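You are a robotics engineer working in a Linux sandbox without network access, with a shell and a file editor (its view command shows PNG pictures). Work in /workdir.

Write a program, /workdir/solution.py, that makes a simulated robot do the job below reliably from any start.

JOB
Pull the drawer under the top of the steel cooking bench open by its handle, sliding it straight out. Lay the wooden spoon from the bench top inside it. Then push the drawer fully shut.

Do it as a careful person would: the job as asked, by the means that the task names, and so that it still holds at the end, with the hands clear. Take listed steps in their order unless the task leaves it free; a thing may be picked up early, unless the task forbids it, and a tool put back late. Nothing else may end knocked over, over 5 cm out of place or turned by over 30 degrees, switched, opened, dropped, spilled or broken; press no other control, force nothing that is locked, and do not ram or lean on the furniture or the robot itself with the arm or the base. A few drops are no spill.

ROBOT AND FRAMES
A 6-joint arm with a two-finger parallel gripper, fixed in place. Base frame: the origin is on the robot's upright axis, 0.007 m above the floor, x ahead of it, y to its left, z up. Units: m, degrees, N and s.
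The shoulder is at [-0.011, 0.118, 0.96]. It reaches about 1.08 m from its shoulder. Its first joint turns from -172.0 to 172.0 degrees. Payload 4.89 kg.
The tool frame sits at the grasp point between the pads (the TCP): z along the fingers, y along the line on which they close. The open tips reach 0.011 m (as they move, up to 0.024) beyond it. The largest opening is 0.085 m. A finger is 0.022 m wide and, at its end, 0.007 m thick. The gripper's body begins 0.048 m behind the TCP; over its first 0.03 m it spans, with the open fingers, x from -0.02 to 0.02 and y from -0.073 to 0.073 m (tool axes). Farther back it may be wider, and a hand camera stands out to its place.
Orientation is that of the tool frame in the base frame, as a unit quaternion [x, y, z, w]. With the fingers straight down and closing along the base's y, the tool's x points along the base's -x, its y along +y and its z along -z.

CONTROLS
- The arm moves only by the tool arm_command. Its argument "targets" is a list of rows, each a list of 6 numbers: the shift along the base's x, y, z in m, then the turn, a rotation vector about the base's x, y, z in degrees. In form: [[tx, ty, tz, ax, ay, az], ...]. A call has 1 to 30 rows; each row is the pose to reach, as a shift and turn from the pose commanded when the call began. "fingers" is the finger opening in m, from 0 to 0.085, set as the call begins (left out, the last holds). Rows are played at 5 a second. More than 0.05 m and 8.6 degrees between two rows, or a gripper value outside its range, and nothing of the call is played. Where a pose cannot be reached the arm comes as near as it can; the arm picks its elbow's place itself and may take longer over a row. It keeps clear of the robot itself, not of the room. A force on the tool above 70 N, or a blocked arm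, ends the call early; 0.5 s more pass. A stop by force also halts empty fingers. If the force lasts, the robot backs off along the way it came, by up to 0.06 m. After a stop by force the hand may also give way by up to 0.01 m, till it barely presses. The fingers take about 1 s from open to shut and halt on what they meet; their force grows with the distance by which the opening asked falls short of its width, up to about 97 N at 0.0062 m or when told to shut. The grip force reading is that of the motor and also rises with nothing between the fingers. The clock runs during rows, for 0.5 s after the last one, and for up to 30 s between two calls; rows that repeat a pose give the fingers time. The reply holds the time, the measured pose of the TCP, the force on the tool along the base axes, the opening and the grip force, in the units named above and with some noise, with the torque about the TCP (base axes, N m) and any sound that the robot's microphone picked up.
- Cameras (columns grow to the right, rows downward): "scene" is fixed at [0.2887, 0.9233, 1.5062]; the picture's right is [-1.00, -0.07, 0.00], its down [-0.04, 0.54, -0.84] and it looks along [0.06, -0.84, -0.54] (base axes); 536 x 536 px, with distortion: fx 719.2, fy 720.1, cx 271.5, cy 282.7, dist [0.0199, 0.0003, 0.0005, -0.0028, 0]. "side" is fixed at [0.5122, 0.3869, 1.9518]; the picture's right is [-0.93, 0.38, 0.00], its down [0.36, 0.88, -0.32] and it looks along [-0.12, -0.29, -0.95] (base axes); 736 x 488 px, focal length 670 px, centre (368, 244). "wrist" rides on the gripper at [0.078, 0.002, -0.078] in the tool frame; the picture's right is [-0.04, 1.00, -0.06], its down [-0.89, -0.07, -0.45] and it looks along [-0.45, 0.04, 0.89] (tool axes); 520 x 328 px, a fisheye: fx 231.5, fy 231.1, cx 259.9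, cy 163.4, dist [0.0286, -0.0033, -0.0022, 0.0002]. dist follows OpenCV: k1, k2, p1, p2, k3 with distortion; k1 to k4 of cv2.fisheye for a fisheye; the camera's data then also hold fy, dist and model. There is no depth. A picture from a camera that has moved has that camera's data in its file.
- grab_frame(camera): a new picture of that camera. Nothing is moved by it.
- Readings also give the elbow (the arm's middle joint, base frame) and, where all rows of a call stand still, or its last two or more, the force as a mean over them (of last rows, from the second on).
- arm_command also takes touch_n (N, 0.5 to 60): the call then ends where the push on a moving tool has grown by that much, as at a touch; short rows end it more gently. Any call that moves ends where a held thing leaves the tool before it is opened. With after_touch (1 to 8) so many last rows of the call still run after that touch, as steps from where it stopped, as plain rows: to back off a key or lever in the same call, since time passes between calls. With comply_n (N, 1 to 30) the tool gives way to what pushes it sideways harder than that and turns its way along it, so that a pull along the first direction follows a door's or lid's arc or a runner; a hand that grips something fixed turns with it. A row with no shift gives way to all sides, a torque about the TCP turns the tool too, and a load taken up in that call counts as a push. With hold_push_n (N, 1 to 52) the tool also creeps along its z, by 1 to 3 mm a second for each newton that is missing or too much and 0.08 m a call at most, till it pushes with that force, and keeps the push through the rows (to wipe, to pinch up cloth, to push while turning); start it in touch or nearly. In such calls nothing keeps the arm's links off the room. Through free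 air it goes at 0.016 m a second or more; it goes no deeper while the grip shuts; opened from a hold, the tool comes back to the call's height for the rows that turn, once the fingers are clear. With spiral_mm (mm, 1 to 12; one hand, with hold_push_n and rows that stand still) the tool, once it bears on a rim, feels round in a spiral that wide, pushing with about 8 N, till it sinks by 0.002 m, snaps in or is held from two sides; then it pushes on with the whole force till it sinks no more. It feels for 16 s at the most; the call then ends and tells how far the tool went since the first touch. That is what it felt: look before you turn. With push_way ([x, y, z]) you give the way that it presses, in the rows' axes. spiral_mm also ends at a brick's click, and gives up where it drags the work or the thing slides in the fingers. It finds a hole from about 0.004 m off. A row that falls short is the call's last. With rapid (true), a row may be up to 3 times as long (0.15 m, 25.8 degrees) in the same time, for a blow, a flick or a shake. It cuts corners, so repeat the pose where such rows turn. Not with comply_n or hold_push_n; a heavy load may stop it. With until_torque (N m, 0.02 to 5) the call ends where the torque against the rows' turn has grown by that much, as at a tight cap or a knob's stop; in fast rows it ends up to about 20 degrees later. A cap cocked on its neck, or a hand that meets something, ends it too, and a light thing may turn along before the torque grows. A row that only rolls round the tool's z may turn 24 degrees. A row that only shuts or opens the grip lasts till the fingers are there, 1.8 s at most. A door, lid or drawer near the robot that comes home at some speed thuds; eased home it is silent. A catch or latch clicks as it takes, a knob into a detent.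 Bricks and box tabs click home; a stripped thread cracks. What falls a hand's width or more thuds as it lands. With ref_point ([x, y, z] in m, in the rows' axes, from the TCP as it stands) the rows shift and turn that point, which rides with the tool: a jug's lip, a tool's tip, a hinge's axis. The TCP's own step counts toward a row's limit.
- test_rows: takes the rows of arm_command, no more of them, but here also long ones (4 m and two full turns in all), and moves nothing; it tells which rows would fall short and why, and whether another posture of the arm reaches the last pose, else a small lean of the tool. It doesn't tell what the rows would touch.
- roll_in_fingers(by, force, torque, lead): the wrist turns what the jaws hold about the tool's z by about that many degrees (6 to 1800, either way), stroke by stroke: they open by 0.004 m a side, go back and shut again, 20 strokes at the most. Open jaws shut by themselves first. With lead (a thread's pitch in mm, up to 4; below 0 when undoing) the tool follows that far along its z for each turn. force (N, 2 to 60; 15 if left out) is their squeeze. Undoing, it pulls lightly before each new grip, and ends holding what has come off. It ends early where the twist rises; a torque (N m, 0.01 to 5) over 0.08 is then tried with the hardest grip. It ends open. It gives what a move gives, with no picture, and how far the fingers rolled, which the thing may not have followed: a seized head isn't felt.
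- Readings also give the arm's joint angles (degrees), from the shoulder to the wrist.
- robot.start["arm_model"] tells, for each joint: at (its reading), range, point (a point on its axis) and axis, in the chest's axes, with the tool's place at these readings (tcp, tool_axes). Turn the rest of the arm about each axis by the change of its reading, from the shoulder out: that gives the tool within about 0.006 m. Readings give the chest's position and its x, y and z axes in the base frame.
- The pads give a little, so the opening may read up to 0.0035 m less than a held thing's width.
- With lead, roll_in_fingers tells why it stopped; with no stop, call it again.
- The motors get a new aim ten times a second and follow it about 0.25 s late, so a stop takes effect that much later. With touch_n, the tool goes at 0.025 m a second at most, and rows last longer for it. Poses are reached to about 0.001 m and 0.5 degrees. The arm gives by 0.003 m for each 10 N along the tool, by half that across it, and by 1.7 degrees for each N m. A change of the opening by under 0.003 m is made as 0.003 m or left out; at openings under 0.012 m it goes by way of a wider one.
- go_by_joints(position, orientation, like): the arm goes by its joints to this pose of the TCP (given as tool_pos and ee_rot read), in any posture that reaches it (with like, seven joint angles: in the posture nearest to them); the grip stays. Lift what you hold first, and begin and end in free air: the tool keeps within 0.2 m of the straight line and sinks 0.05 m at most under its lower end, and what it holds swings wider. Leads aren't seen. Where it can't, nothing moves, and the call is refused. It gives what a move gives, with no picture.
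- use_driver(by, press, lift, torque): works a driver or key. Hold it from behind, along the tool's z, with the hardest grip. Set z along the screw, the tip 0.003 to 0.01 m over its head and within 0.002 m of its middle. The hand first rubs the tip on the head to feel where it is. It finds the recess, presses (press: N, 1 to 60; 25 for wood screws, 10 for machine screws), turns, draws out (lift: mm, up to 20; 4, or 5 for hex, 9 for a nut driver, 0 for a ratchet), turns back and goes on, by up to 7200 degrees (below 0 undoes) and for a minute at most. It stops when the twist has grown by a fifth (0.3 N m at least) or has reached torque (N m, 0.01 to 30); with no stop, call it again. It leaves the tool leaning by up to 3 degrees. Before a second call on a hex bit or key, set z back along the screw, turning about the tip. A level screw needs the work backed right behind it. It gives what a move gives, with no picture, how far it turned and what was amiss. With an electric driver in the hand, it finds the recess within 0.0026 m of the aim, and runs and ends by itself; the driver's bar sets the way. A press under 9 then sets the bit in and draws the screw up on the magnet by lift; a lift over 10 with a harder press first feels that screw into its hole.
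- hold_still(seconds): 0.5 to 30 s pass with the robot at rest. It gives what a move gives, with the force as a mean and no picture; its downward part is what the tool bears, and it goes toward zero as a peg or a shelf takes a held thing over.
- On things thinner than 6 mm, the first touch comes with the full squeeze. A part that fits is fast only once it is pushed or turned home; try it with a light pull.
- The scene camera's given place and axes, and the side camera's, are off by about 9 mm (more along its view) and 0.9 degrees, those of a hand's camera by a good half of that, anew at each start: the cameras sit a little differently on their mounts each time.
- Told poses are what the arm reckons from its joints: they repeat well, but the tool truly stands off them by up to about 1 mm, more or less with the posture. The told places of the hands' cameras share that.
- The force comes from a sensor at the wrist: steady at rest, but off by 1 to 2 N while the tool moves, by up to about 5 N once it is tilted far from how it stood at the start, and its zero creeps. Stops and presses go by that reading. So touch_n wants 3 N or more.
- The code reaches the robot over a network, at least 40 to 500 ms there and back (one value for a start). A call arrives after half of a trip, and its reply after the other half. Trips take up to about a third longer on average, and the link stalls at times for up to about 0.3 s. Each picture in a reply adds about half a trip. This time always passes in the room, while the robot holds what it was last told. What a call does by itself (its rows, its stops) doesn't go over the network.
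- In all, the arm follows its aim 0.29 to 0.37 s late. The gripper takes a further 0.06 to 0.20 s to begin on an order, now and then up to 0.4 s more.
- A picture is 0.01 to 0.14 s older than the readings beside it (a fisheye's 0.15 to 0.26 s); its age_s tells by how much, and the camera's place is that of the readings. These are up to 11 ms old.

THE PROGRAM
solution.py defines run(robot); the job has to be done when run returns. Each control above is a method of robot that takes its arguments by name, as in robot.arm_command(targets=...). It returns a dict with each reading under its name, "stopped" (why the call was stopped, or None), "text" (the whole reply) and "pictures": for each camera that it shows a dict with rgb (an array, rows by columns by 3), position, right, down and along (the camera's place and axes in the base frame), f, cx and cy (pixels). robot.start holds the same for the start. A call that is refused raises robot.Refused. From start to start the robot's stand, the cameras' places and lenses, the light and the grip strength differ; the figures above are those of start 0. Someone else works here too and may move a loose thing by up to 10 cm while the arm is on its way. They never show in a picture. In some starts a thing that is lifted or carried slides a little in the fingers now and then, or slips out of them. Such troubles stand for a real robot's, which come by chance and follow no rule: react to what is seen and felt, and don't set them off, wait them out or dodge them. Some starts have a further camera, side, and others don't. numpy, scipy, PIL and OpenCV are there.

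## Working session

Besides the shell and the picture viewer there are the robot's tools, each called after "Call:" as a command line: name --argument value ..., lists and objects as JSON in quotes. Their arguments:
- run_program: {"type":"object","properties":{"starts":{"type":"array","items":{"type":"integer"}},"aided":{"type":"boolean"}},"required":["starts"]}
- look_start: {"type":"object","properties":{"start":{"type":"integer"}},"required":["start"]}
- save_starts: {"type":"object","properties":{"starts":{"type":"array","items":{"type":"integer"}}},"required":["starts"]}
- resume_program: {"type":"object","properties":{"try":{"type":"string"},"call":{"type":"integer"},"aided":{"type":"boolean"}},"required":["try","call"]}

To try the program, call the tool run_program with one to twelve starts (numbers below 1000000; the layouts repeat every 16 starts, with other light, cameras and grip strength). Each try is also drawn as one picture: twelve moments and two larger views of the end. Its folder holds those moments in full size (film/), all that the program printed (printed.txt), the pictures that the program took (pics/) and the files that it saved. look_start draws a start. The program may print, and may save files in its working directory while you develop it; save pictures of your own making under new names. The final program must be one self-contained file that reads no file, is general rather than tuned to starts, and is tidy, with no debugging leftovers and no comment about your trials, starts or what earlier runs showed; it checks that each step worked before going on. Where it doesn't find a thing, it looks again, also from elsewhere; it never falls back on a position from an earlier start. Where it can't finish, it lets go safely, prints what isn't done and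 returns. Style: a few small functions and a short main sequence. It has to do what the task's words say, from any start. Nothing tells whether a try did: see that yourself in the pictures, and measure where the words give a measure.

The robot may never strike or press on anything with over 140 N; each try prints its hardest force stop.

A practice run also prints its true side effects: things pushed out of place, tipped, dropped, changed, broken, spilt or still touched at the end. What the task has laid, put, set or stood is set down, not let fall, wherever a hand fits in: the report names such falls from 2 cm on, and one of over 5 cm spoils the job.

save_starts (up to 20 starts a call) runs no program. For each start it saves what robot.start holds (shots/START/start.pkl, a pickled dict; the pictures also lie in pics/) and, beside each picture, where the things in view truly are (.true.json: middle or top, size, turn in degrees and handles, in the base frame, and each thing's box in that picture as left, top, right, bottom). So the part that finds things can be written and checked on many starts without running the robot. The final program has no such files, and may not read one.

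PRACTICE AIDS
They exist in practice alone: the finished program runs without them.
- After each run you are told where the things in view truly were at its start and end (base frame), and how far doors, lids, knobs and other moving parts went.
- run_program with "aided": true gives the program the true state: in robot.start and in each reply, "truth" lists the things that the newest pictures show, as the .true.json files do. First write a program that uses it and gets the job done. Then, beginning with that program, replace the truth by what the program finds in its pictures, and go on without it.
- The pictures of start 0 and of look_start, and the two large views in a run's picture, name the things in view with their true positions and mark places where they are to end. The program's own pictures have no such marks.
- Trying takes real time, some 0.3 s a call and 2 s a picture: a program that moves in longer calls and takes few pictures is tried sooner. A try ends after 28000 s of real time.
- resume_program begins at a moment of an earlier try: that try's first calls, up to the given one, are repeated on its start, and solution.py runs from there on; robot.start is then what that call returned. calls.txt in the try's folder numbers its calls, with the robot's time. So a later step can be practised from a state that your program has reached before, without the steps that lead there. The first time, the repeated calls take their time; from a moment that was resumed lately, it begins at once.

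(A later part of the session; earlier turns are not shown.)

Call:
run_program --starts '[70004,70005,70006,70007,70008,70009,70010,70011,70012,70013,70014,70016]'

```text
start 70004: the program ran to its end; ended at 202 s after 79 calls; force stops 0; side effects: none; picture: runs/029_start70004/film.png
truly, at the start (base frame, m): cooking bench drawer middle [0.522, -0.535, 0.766], slid to 0.0 (shut 0.0, open 0.495); wooden spoon middle [0.442, -0.516, 0.914], turned -95.0 degrees; dish cloth middle [0.308, -0.687, 0.907], its own corners [[0.478, -0.545, 0.907], [0.178, -0.518, 0.908], [0.145, -0.82, 0.907], [0.446, -0.846, 0.907]], 100% lying open; right hot plate heat dial middle [0.783, -0.587, 0.949], turned to 210.0 degrees (shut 210.0, open 0.0)
truly, at the end (base frame, m): cooking bench drawer middle [0.522, -0.535, 0.766], slid to -0.0 (shut 0.0, open 0.495); wooden spoon middle [0.498, -0.581, 0.733], turned -149.0 degrees
truly, parts that move: cooking bench drawer slides from 0 (shut) to 495 (open) mm: 0 at the start, 0 to 365.3 on the way, -0 at the end; right hot plate heat dial turns from 210 (shut) to 0 (open) degrees: 210 at the start, 210 to 210 on the way, 210 at the end; left hot plate heat dial turns from 210 (shut) to 0 (open) degrees: 210 at the start, 210 to 210 on the way, 210 at the end
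The spoon lies in the drawer, and the drawer is shut.

start 70005: the program ran to its end; ended at 195 s after 80 calls; force stops 0; side effects: none; picture: runs/029_start70005/film.png
truly, at the start (base frame, m): cooking bench drawer middle [0.858, 0.061, 0.758], slid to 0.0576 (shut 0.0, open 0.495); wooden spoon middle [0.829, -0.026, 0.906], turned -47.0 degrees; noodle bowl middle [0.519, -0.311, 0.937], turned -66.0 degrees; kettle switch middle [0.653, -0.465, 0.935], turned to 0.0 degrees (shut 0.0, open 14.0); kettle lid middle [0.757, -0.501, 1.112], turned to -0.0 degrees (shut 0.0, open 82.0); kettle middle [0.736, -0.52, 1.011], turned -137.0 degrees; kettle base middle [0.759, -0.499, 0.909], turned -137.0 degrees
truly, at the end (base frame, m): cooking bench drawer middle [0.897, 0.019, 0.758], slid to -0.0 (shut 0.0, open 0.495); wooden spoon middle [0.927, -0.013, 0.724], turned -102.0 degrees; right hot plate heat dial middle [1.113, 0.176, 0.94], turned to 210.0 degrees (shut 210.0, open 0.0)
truly, parts that move: cooking bench drawer slides from 0 (shut) to 495 (open) mm: 57.6 at the start, -0 to 376.9 on the way, -0 at the end; kettle switch turns from 0 (shut) to 14 (open) degrees: 0 at the start, 0 to 0 on the way, 0 at the end; kettle lid turns from 0 (shut) to 82 (open) degrees: -0 at the start, -0 to -0 on the way, -0 at the end; right hot plate heat dial turns from 210 (shut) to 0 (open) degrees: 210 at the start, 210 to 210 on the way, 210 at the end; left hot plate heat dial turns from 210 (shut) to 0 (open) degrees: 210 at the start, 210 to 210 on the way, 210 at the end
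The spoon lies in the drawer, and the drawer is shut.

start 70006: the program ran to its end; ended at 234 s after 97 calls; force stops 0; side effects: none; picture: runs/029_start70006/film.png
truly, at the start (base frame, m): cooking bench drawer middle [0.859, 0.079, 0.759], slid to 0.0734 (shut 0.0, open 0.495); wooden spoon middle [0.838, -0.019, 0.908], turned -49.0 degrees
truly, at the end (base frame, m): cooking bench drawer middle [0.907, 0.024, 0.759], slid to -0.0 (shut 0.0, open 0.495); wooden spoon middle [0.922, -0.02, 0.726], turned -104.0 degrees; right hot plate heat dial middle [1.128, 0.173, 0.942], turned to 210.0 degrees (shut 210.0, open 0.0)
truly, parts that move: cooking bench drawer slides from 0 (shut) to 495 (open) mm: 73.4 at the start, -0 to 367.7 on the way, -0 at the end; right hot plate heat dial turns from 210 (shut) to 0 (open) degrees: 210 at the start, 210 to 210 on the way, 210 at the end; left hot plate heat dial turns from 210 (shut) to 0 (open) degrees: 210 at the start, 210 to 210 on the way, 210 at the end
The spoon left the fingers; looking for it again.
The spoon lies in the drawer, and the drawer is shut.

start 70007: the program ran to its end; ended at 197 s after 81 calls; force stops 0; side effects: none; picture: runs/029_start70007/film.png
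truly, at the start (base frame, m): cooking bench drawer middle [0.883, -0.44, 0.758], slid to 0.0394 (shut 0.0, open 0.495); wooden spoon middle [0.839, -0.512, 0.906], turned -50.0 degrees
truly, at the end (base frame, m): cooking bench drawer middle [0.908, -0.47, 0.758], slid to -0.0 (shut 0.0, open 0.495); wooden spoon middle [0.922, -0.506, 0.725], turned -104.0 degrees; right hot plate heat dial middle [1.131, -0.323, 0.941], turned to 210.0 degrees (shut 210.0, open 0.0)
truly, parts that move: cooking bench drawer slides from 0 (shut) to 495 (open) mm: 39.4 at the start, -0 to 364.2 on the way, -0 at the end; right hot plate heat dial turns from 210 (shut) to 0 (open) degrees: 210 at the start, 210 to 210 on the way, 210 at the end
The spoon lies in the drawer, and the drawer is shut.

start 70008: the program ran to its end; ended at 202 s after 80 calls; force stops 0; side effects: none; picture: runs/029_start70008/film.png
truly, at the start (base frame, m): cooking bench drawer middle [0.546, 0.668, 0.77], slid to 0.0 (shut 0.0, open 0.495); wooden spoon middle [0.543, 0.587, 0.918], turned 7.0 degrees
truly, at the end (base frame, m): cooking bench drawer middle [0.546, 0.668, 0.77], slid to -0.0 (shut 0.0, open 0.495); wooden spoon middle [0.583, 0.655, 0.737], turned -48.0 degrees
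truly, parts that move: cooking bench drawer slides from 0 (shut) to 495 (open) mm: 0 at the start, 0 to 361.1 on the way, -0 at the end; right hot plate heat dial turns from 210 (shut) to 0 (open) degrees: 210 at the start, 210 to 210 on the way, 210 at the end; left hot plate heat dial turns from 210 (shut) to 0 (open) degrees: 210 at the start, 210 to 210 on the way, 210 at the end
The spoon lies in the drawer, and the drawer is shut.

start 70009: the program ran to its end; ended at 191 s after 79 calls; force stops 0; side effects: none; picture: runs/029_start70009/film.png
truly, at the start (base frame, m): cooking bench drawer middle [0.839, -0.003, 0.759], slid to 0.0363 (shut 0.0, open 0.495); wooden spoon middle [0.798, -0.075, 0.907], turned -46.0 degrees; noodle bowl middle [0.487, -0.343, 0.939], turned -94.0 degrees; dish cloth middle [0.836, -0.289, 0.899], its own corners [[0.843, -0.068, 0.9], [0.623, -0.274, 0.901], [0.826, -0.5, 0.9], [1.047, -0.292, 0.9]], 100% lying open; kettle switch middle [0.63, -0.517, 0.937], turned to 0.0 degrees (shut 0.0, open 14.0); kettle lid middle [0.734, -0.552, 1.113], turned to -0.0 degrees (shut 0.0, open 82.0)
truly, at the end (base frame, m): cooking bench drawer middle [0.864, -0.029, 0.759], slid to -0.0 (shut 0.0, open 0.495); wooden spoon middle [0.885, -0.078, 0.726], turned -102.0 degrees
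truly, parts that move: cooking bench drawer slides from 0 (shut) to 495 (open) mm: 36.3 at the start, -0 to 373.1 on the way, -0 at the end; kettle switch turns from 0 (shut) to 14 (open) degrees: 0 at the start, 0 to 0 on the way, 0 at the end; kettle lid turns from 0 (shut) to 82 (open) degrees: -0 at the start, -0 to -0 on the way, -0 at the end; right hot plate heat dial turns from 210 (shut) to 0 (open) degrees: 210 at the start, 210 to 210 on the way, 210 at the end; left hot plate heat dial turns from 210 (shut) to 0 (open) degrees: 210 at the start, 210 to 210 on the way, 210 at the end
The spoon lies in the drawer, and the drawer is shut.

start 70010: the program ran to its end; ended at 231 s after 80 calls; force stops 0; side effects: none; picture: runs/029_start70010/film.png
truly, at the start (base frame, m): cooking bench drawer middle [0.061, -0.746, 0.762], slid to 0.0 (shut 0.0, open 0.495); wooden spoon middle [0.008, -0.683, 0.91], turned -131.0 degrees
truly, at the end (base frame, m): cooking bench drawer middle [0.061, -0.746, 0.762], slid to -0.0 (shut 0.0, open 0.495); wooden spoon middle [0.013, -0.763, 0.728], turned 174.0 degrees
truly, parts that move: cooking bench drawer slides from 0 (shut) to 495 (open) mm: 0 at the start, 0 to 379.2 on the way, -0 at the end; right hot plate heat dial turns from 210 (shut) to 0 (open) degrees: 210 at the start, 210 to 210 on the way, 210 at the end
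The spoon lies in the drawer, and the drawer is shut.

start 70011: the program ran to its end; ended at 216 s after 80 calls; force stops 0; side effects: none; picture: runs/029_start70011/film.png
truly, at the start (base frame, m): cooking bench drawer middle [0.644, -0.535, 0.754], slid to 0.0958 (shut 0.0, open 0.495); wooden spoon middle [0.556, -0.61, 0.902], turned -96.0 degrees; noodle bowl middle [0.096, -0.604, 0.935], turned -127.0 degrees; kettle switch middle [0.111, -0.771, 0.932], turned to 0.0 degrees (shut 0.0, open 14.0); kettle lid middle [0.153, -0.873, 1.108], turned to -0.0 degrees (shut 0.0, open 82.0); kettle middle [0.126, -0.869, 1.007], turned 174.0 degrees; kettle base middle [0.157, -0.873, 0.905], turned 174.0 degrees; dish cloth middle [0.419, -0.778, 0.894], its own corners [[0.591, -0.64, 0.895], [0.291, -0.607, 0.895], [0.253, -0.909, 0.894], [0.554, -0.94, 0.894]], 100% lying open
truly, at the end (base frame, m): cooking bench drawer middle [0.635, -0.63, 0.754], slid to -0.0 (shut 0.0, open 0.495); wooden spoon middle [0.619, -0.669, 0.72], turned -150.0 degrees
truly, parts that move: cooking bench drawer slides from 0 (shut) to 495 (open) mm: 95.8 at the start, -0 to 363.9 on the way, -0 at the end; kettle switch turns from 0 (shut) to 14 (open) degrees: 0 at the start, 0 to 0 on the way, 0 at the end; kettle lid turns from 0 (shut) to 82 (open) degrees: -0 at the start, -0 to -0 on the way, -0 at the end; right hot plate heat dial turns from 210 (shut) to 0 (open) degrees: 210 at the start, 210 to 210 on the way, 210 at the end; left hot plate heat dial turns from 210 (shut) to 0 (open) degrees: 210 at the start, 210 to 210 on the way, 210 at the end
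The spoon lies in the drawer, and the drawer is shut.

start 70012: the program ran to its end; ended at 201 s after 80 calls; force stops 0; side effects: none; picture: runs/029_start70012/film.png
truly, at the start (base frame, m): cooking bench drawer middle [0.74, 0.111, 0.764], slid to 0.0706 (shut 0.0, open 0.495); wooden spoon middle [0.718, 0.014, 0.912], turned -48.0 degrees
truly, at the end (base frame, m): cooking bench drawer middle [0.787, 0.059, 0.764], slid to 0.0 (shut 0.0, open 0.495); wooden spoon middle [0.801, -0.011, 0.731], turned -103.0 degrees
truly, parts that move: cooking bench drawer slides from 0 (shut) to 495 (open) mm: 70.6 at the start, -0 to 363.1 on the way, 0 at the end; right hot plate heat dial turns from 210 (shut) to 0 (open) degrees: 210 at the start, 210 to 210 on the way, 210 at the end; left hot plate heat dial turns from 210 (shut) to 0 (open) degrees: 210 at the start, 210 to 210 on the way, 210 at the end
The spoon lies in the drawer, and the drawer is shut.

start 70013: the program ran to its end; ended at 186 s after 80 calls; force stops 0; side effects: none; picture: runs/029_start70013/film.png
truly, at the start (base frame, m): cooking bench drawer middle [0.943, -0.031, 0.758], slid to 0.0 (shut 0.0, open 0.495); wooden spoon middle [0.875, -0.076, 0.906], turned -48.0 degrees
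truly, at the end (base frame, m): cooking bench drawer middle [0.943, -0.031, 0.758], slid to -0.0 (shut 0.0, open 0.495); wooden spoon middle [0.979, -0.064, 0.724], turned 7.0 degrees
truly, parts that move: cooking bench drawer slides from 0 (shut) to 495 (open) mm: 0 at the start, 0 to 367.9 on the way, -0 at the end; right hot plate heat dial turns from 210 (shut) to 0 (open) degrees: 210 at the start, 210 to 210 on the way, 210 at the end; left hot plate heat dial turns from 210 (shut) to 0 (open) degrees: 210 at the start, 210 to 210 on the way, 210 at the end
The spoon lies in the drawer, and the drawer is shut.

start 70014: the program ran to its end; ended at 193 s after 80 calls; force stops 0; side effects: none; picture: runs/029_start70014/film.png
truly, at the start (base frame, m): cooking bench drawer middle [0.642, -0.537, 0.756], slid to 0.0693 (shut 0.0, open 0.495); wooden spoon middle [0.556, -0.585, 0.904], turned -96.0 degrees; noodle bowl middle [0.138, -0.569, 0.937], turned -71.0 degrees; kettle switch middle [0.11, -0.741, 0.934], turned to 0.0 degrees (shut 0.0, open 14.0); kettle lid middle [0.151, -0.844, 1.11], turned to -0.0 degrees (shut 0.0, open 82.0); kettle middle [0.124, -0.84, 1.009], turned 174.0 degrees
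truly, at the end (base frame, m): cooking bench drawer middle [0.635, -0.606, 0.756], slid to -0.0 (shut 0.0, open 0.495); wooden spoon middle [0.632, -0.653, 0.722], turned -151.0 degrees; right hot plate heat dial middle [0.895, -0.665, 0.939], turned to 210.0 degrees (shut 210.0, open 0.0)
truly, parts that move: cooking bench drawer slides from 0 (shut) to 495 (open) mm: 69.3 at the start, -0 to 374.7 on the way, -0 at the end; kettle switch turns from 0 (shut) to 14 (open) degrees: 0 at the start, 0 to 0 on the way, 0 at the end; kettle lid turns from 0 (shut) to 82 (open) degrees: -0 at the start, -0 to -0 on the way, -0 at the end; right hot plate heat dial turns from 210 (shut) to 0 (open) degrees: 210 at the start, 210 to 210 on the way, 210 at the end; left hot plate heat dial turns from 210 (shut) to 0 (open) degrees: 210 at the start, 210 to 210 on the way, 210 at the end
The spoon lies in the drawer, and the drawer is shut.

start 70016: the program ran to its end; ended at 190 s after 79 calls; force stops 0; side effects: none; picture: runs/029_start70016/film.png
truly, at the start (base frame, m): cooking bench drawer middle [0.644, 0.026, 0.754], slid to 0.086 (shut 0.0, open 0.495); wooden spoon middle [0.631, -0.082, 0.902], turned -49.0 degrees; dish cloth middle [0.658, -0.298, 0.894], its own corners [[0.677, -0.078, 0.894], [0.447, -0.272, 0.895], [0.638, -0.508, 0.894], [0.869, -0.312, 0.894]], 100% lying open; kettle lid middle [0.544, -0.555, 1.108], turned to -0.0 degrees (shut 0.0, open 82.0); noodle bowl middle [0.371, -0.41, 0.934], turned 6.0 degrees; kettle switch middle [0.441, -0.516, 0.931], turned to 0.0 degrees (shut 0.0, open 14.0); kettle middle [0.523, -0.573, 1.007], turned -139.0 degrees; kettle base plug middle [0.791, -0.558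, 1.113], turned -139.0 degrees; kettle base middle [0.546, -0.552, 0.905], turned -139.0 degrees
truly, at the end (base frame, m): cooking bench drawer middle [0.7, -0.039, 0.754], slid to -0.0 (shut 0.0, open 0.495); wooden spoon middle [0.738, -0.054, 0.72], turned 5.0 degrees
truly, parts that move: cooking bench drawer slides from 0 (shut) to 495 (open) mm: 86 at the start, -0 to 334.5 on the way, -0 at the end; kettle lid turns from 0 (shut) to 82 (open) degrees: -0 at the start, -0 to -0 on the way, -0 at the end; kettle switch turns from 0 (shut) to 14 (open) degrees: 0 at the start, 0 to 0 on the way, 0 at the end; right hot plate heat dial turns from 210 (shut) to 0 (open) degrees: 210 at the start, 210 to 210 on the way, 210 at the end; left hot plate heat dial turns from 210 (shut) to 0 (open) degrees: 210 at the start, 210 to 210 on the way, 210 at the end
The spoon lies in the drawer, and the drawer is shut.
```

```bash
cd /workdir && md5sum solution.py && grep -l 'left the fingers' runs/02[789]_*/printed.txt; grep -il 'not done' runs/02[789]_*/printed.txt; python - <<'E'
import glob
from PIL import Image, ImageDraw
runs=['027_start210','028_start217','028_start5023','029_start70006']
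W,H=390,246; M=Image.new('RGB',(4*W,4*H))
for r,d in enumerate(runs):
    P=sorted(p for p in glob.glob(f'runs/{d}/pics/*wrist*') if not p.endswith('.json')); print(d,len(P))
    for c,i in enumerate((-8,-5,-2,-1)):
        im=Image.open(P[i]).convert('RGB').resize((W,H)); ImageDraw.Draw(im).text((40,4),d+' '+P[i].split('/')[-1],fill='yellow'); M.paste(im,(c*W,r*H))
M.save('my/slips.png')
E
```

```text
c2fce835b6bcdda64b7b1704d583ac77  solution.py
runs/027_start210/printed.txt
runs/028_start217/printed.txt
runs/028_start5023/printed.txt
runs/029_start70006/printed.txt
027_start210 15
028_start217 15
028_start5023 15
029_start70006 15
```

View /workdir/my/slips.png

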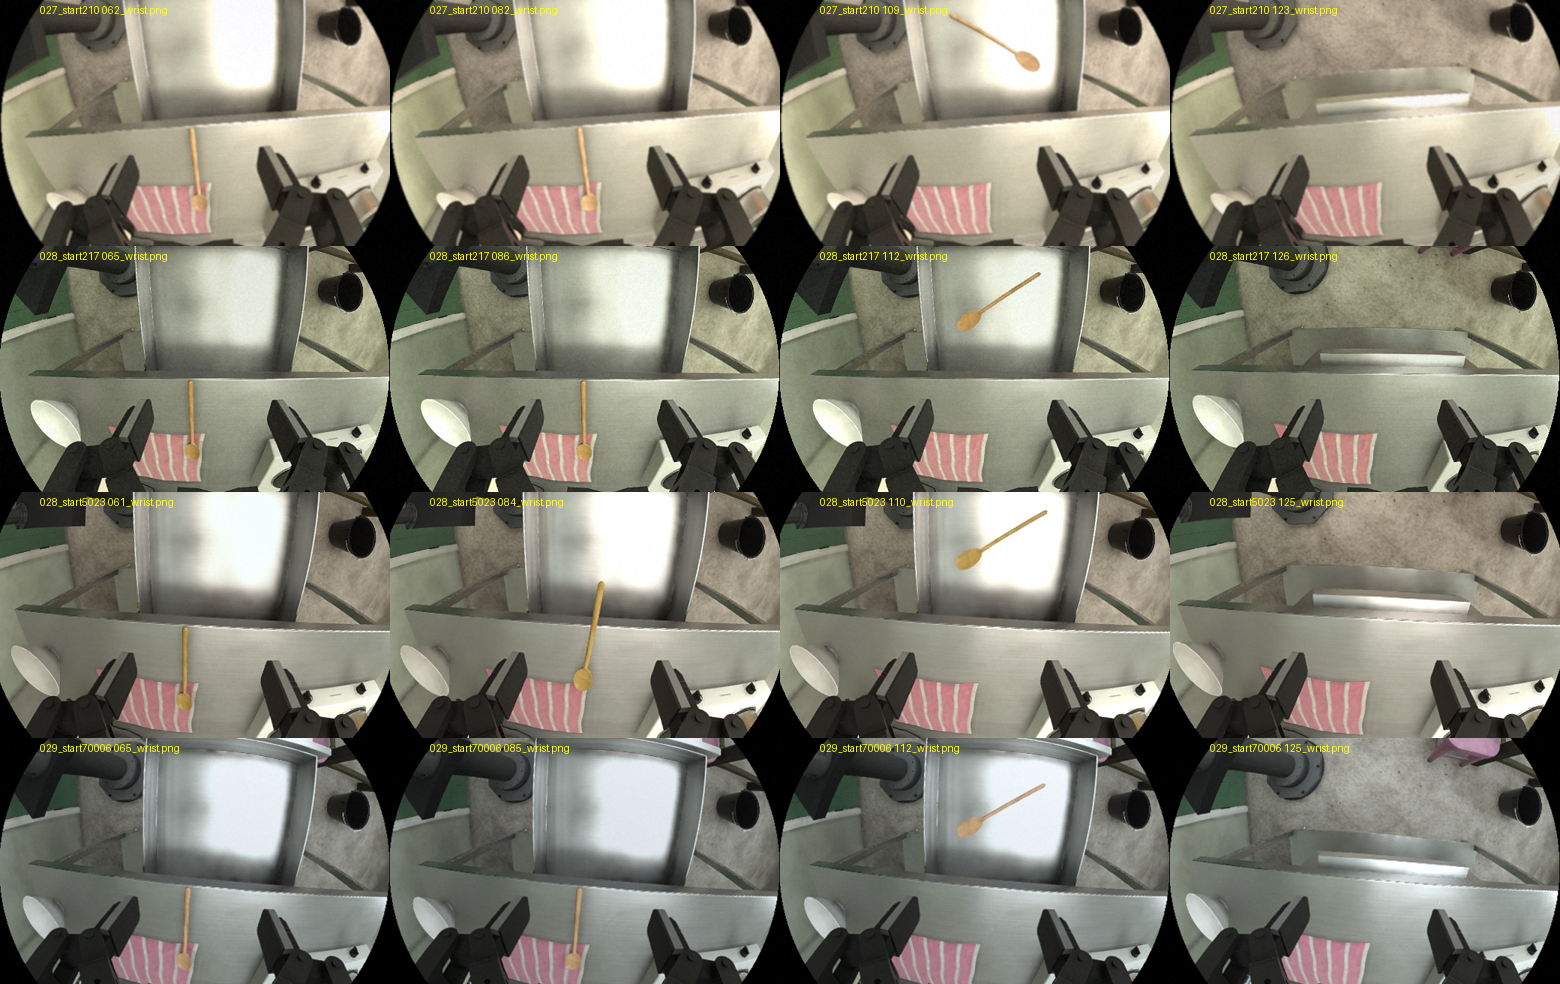

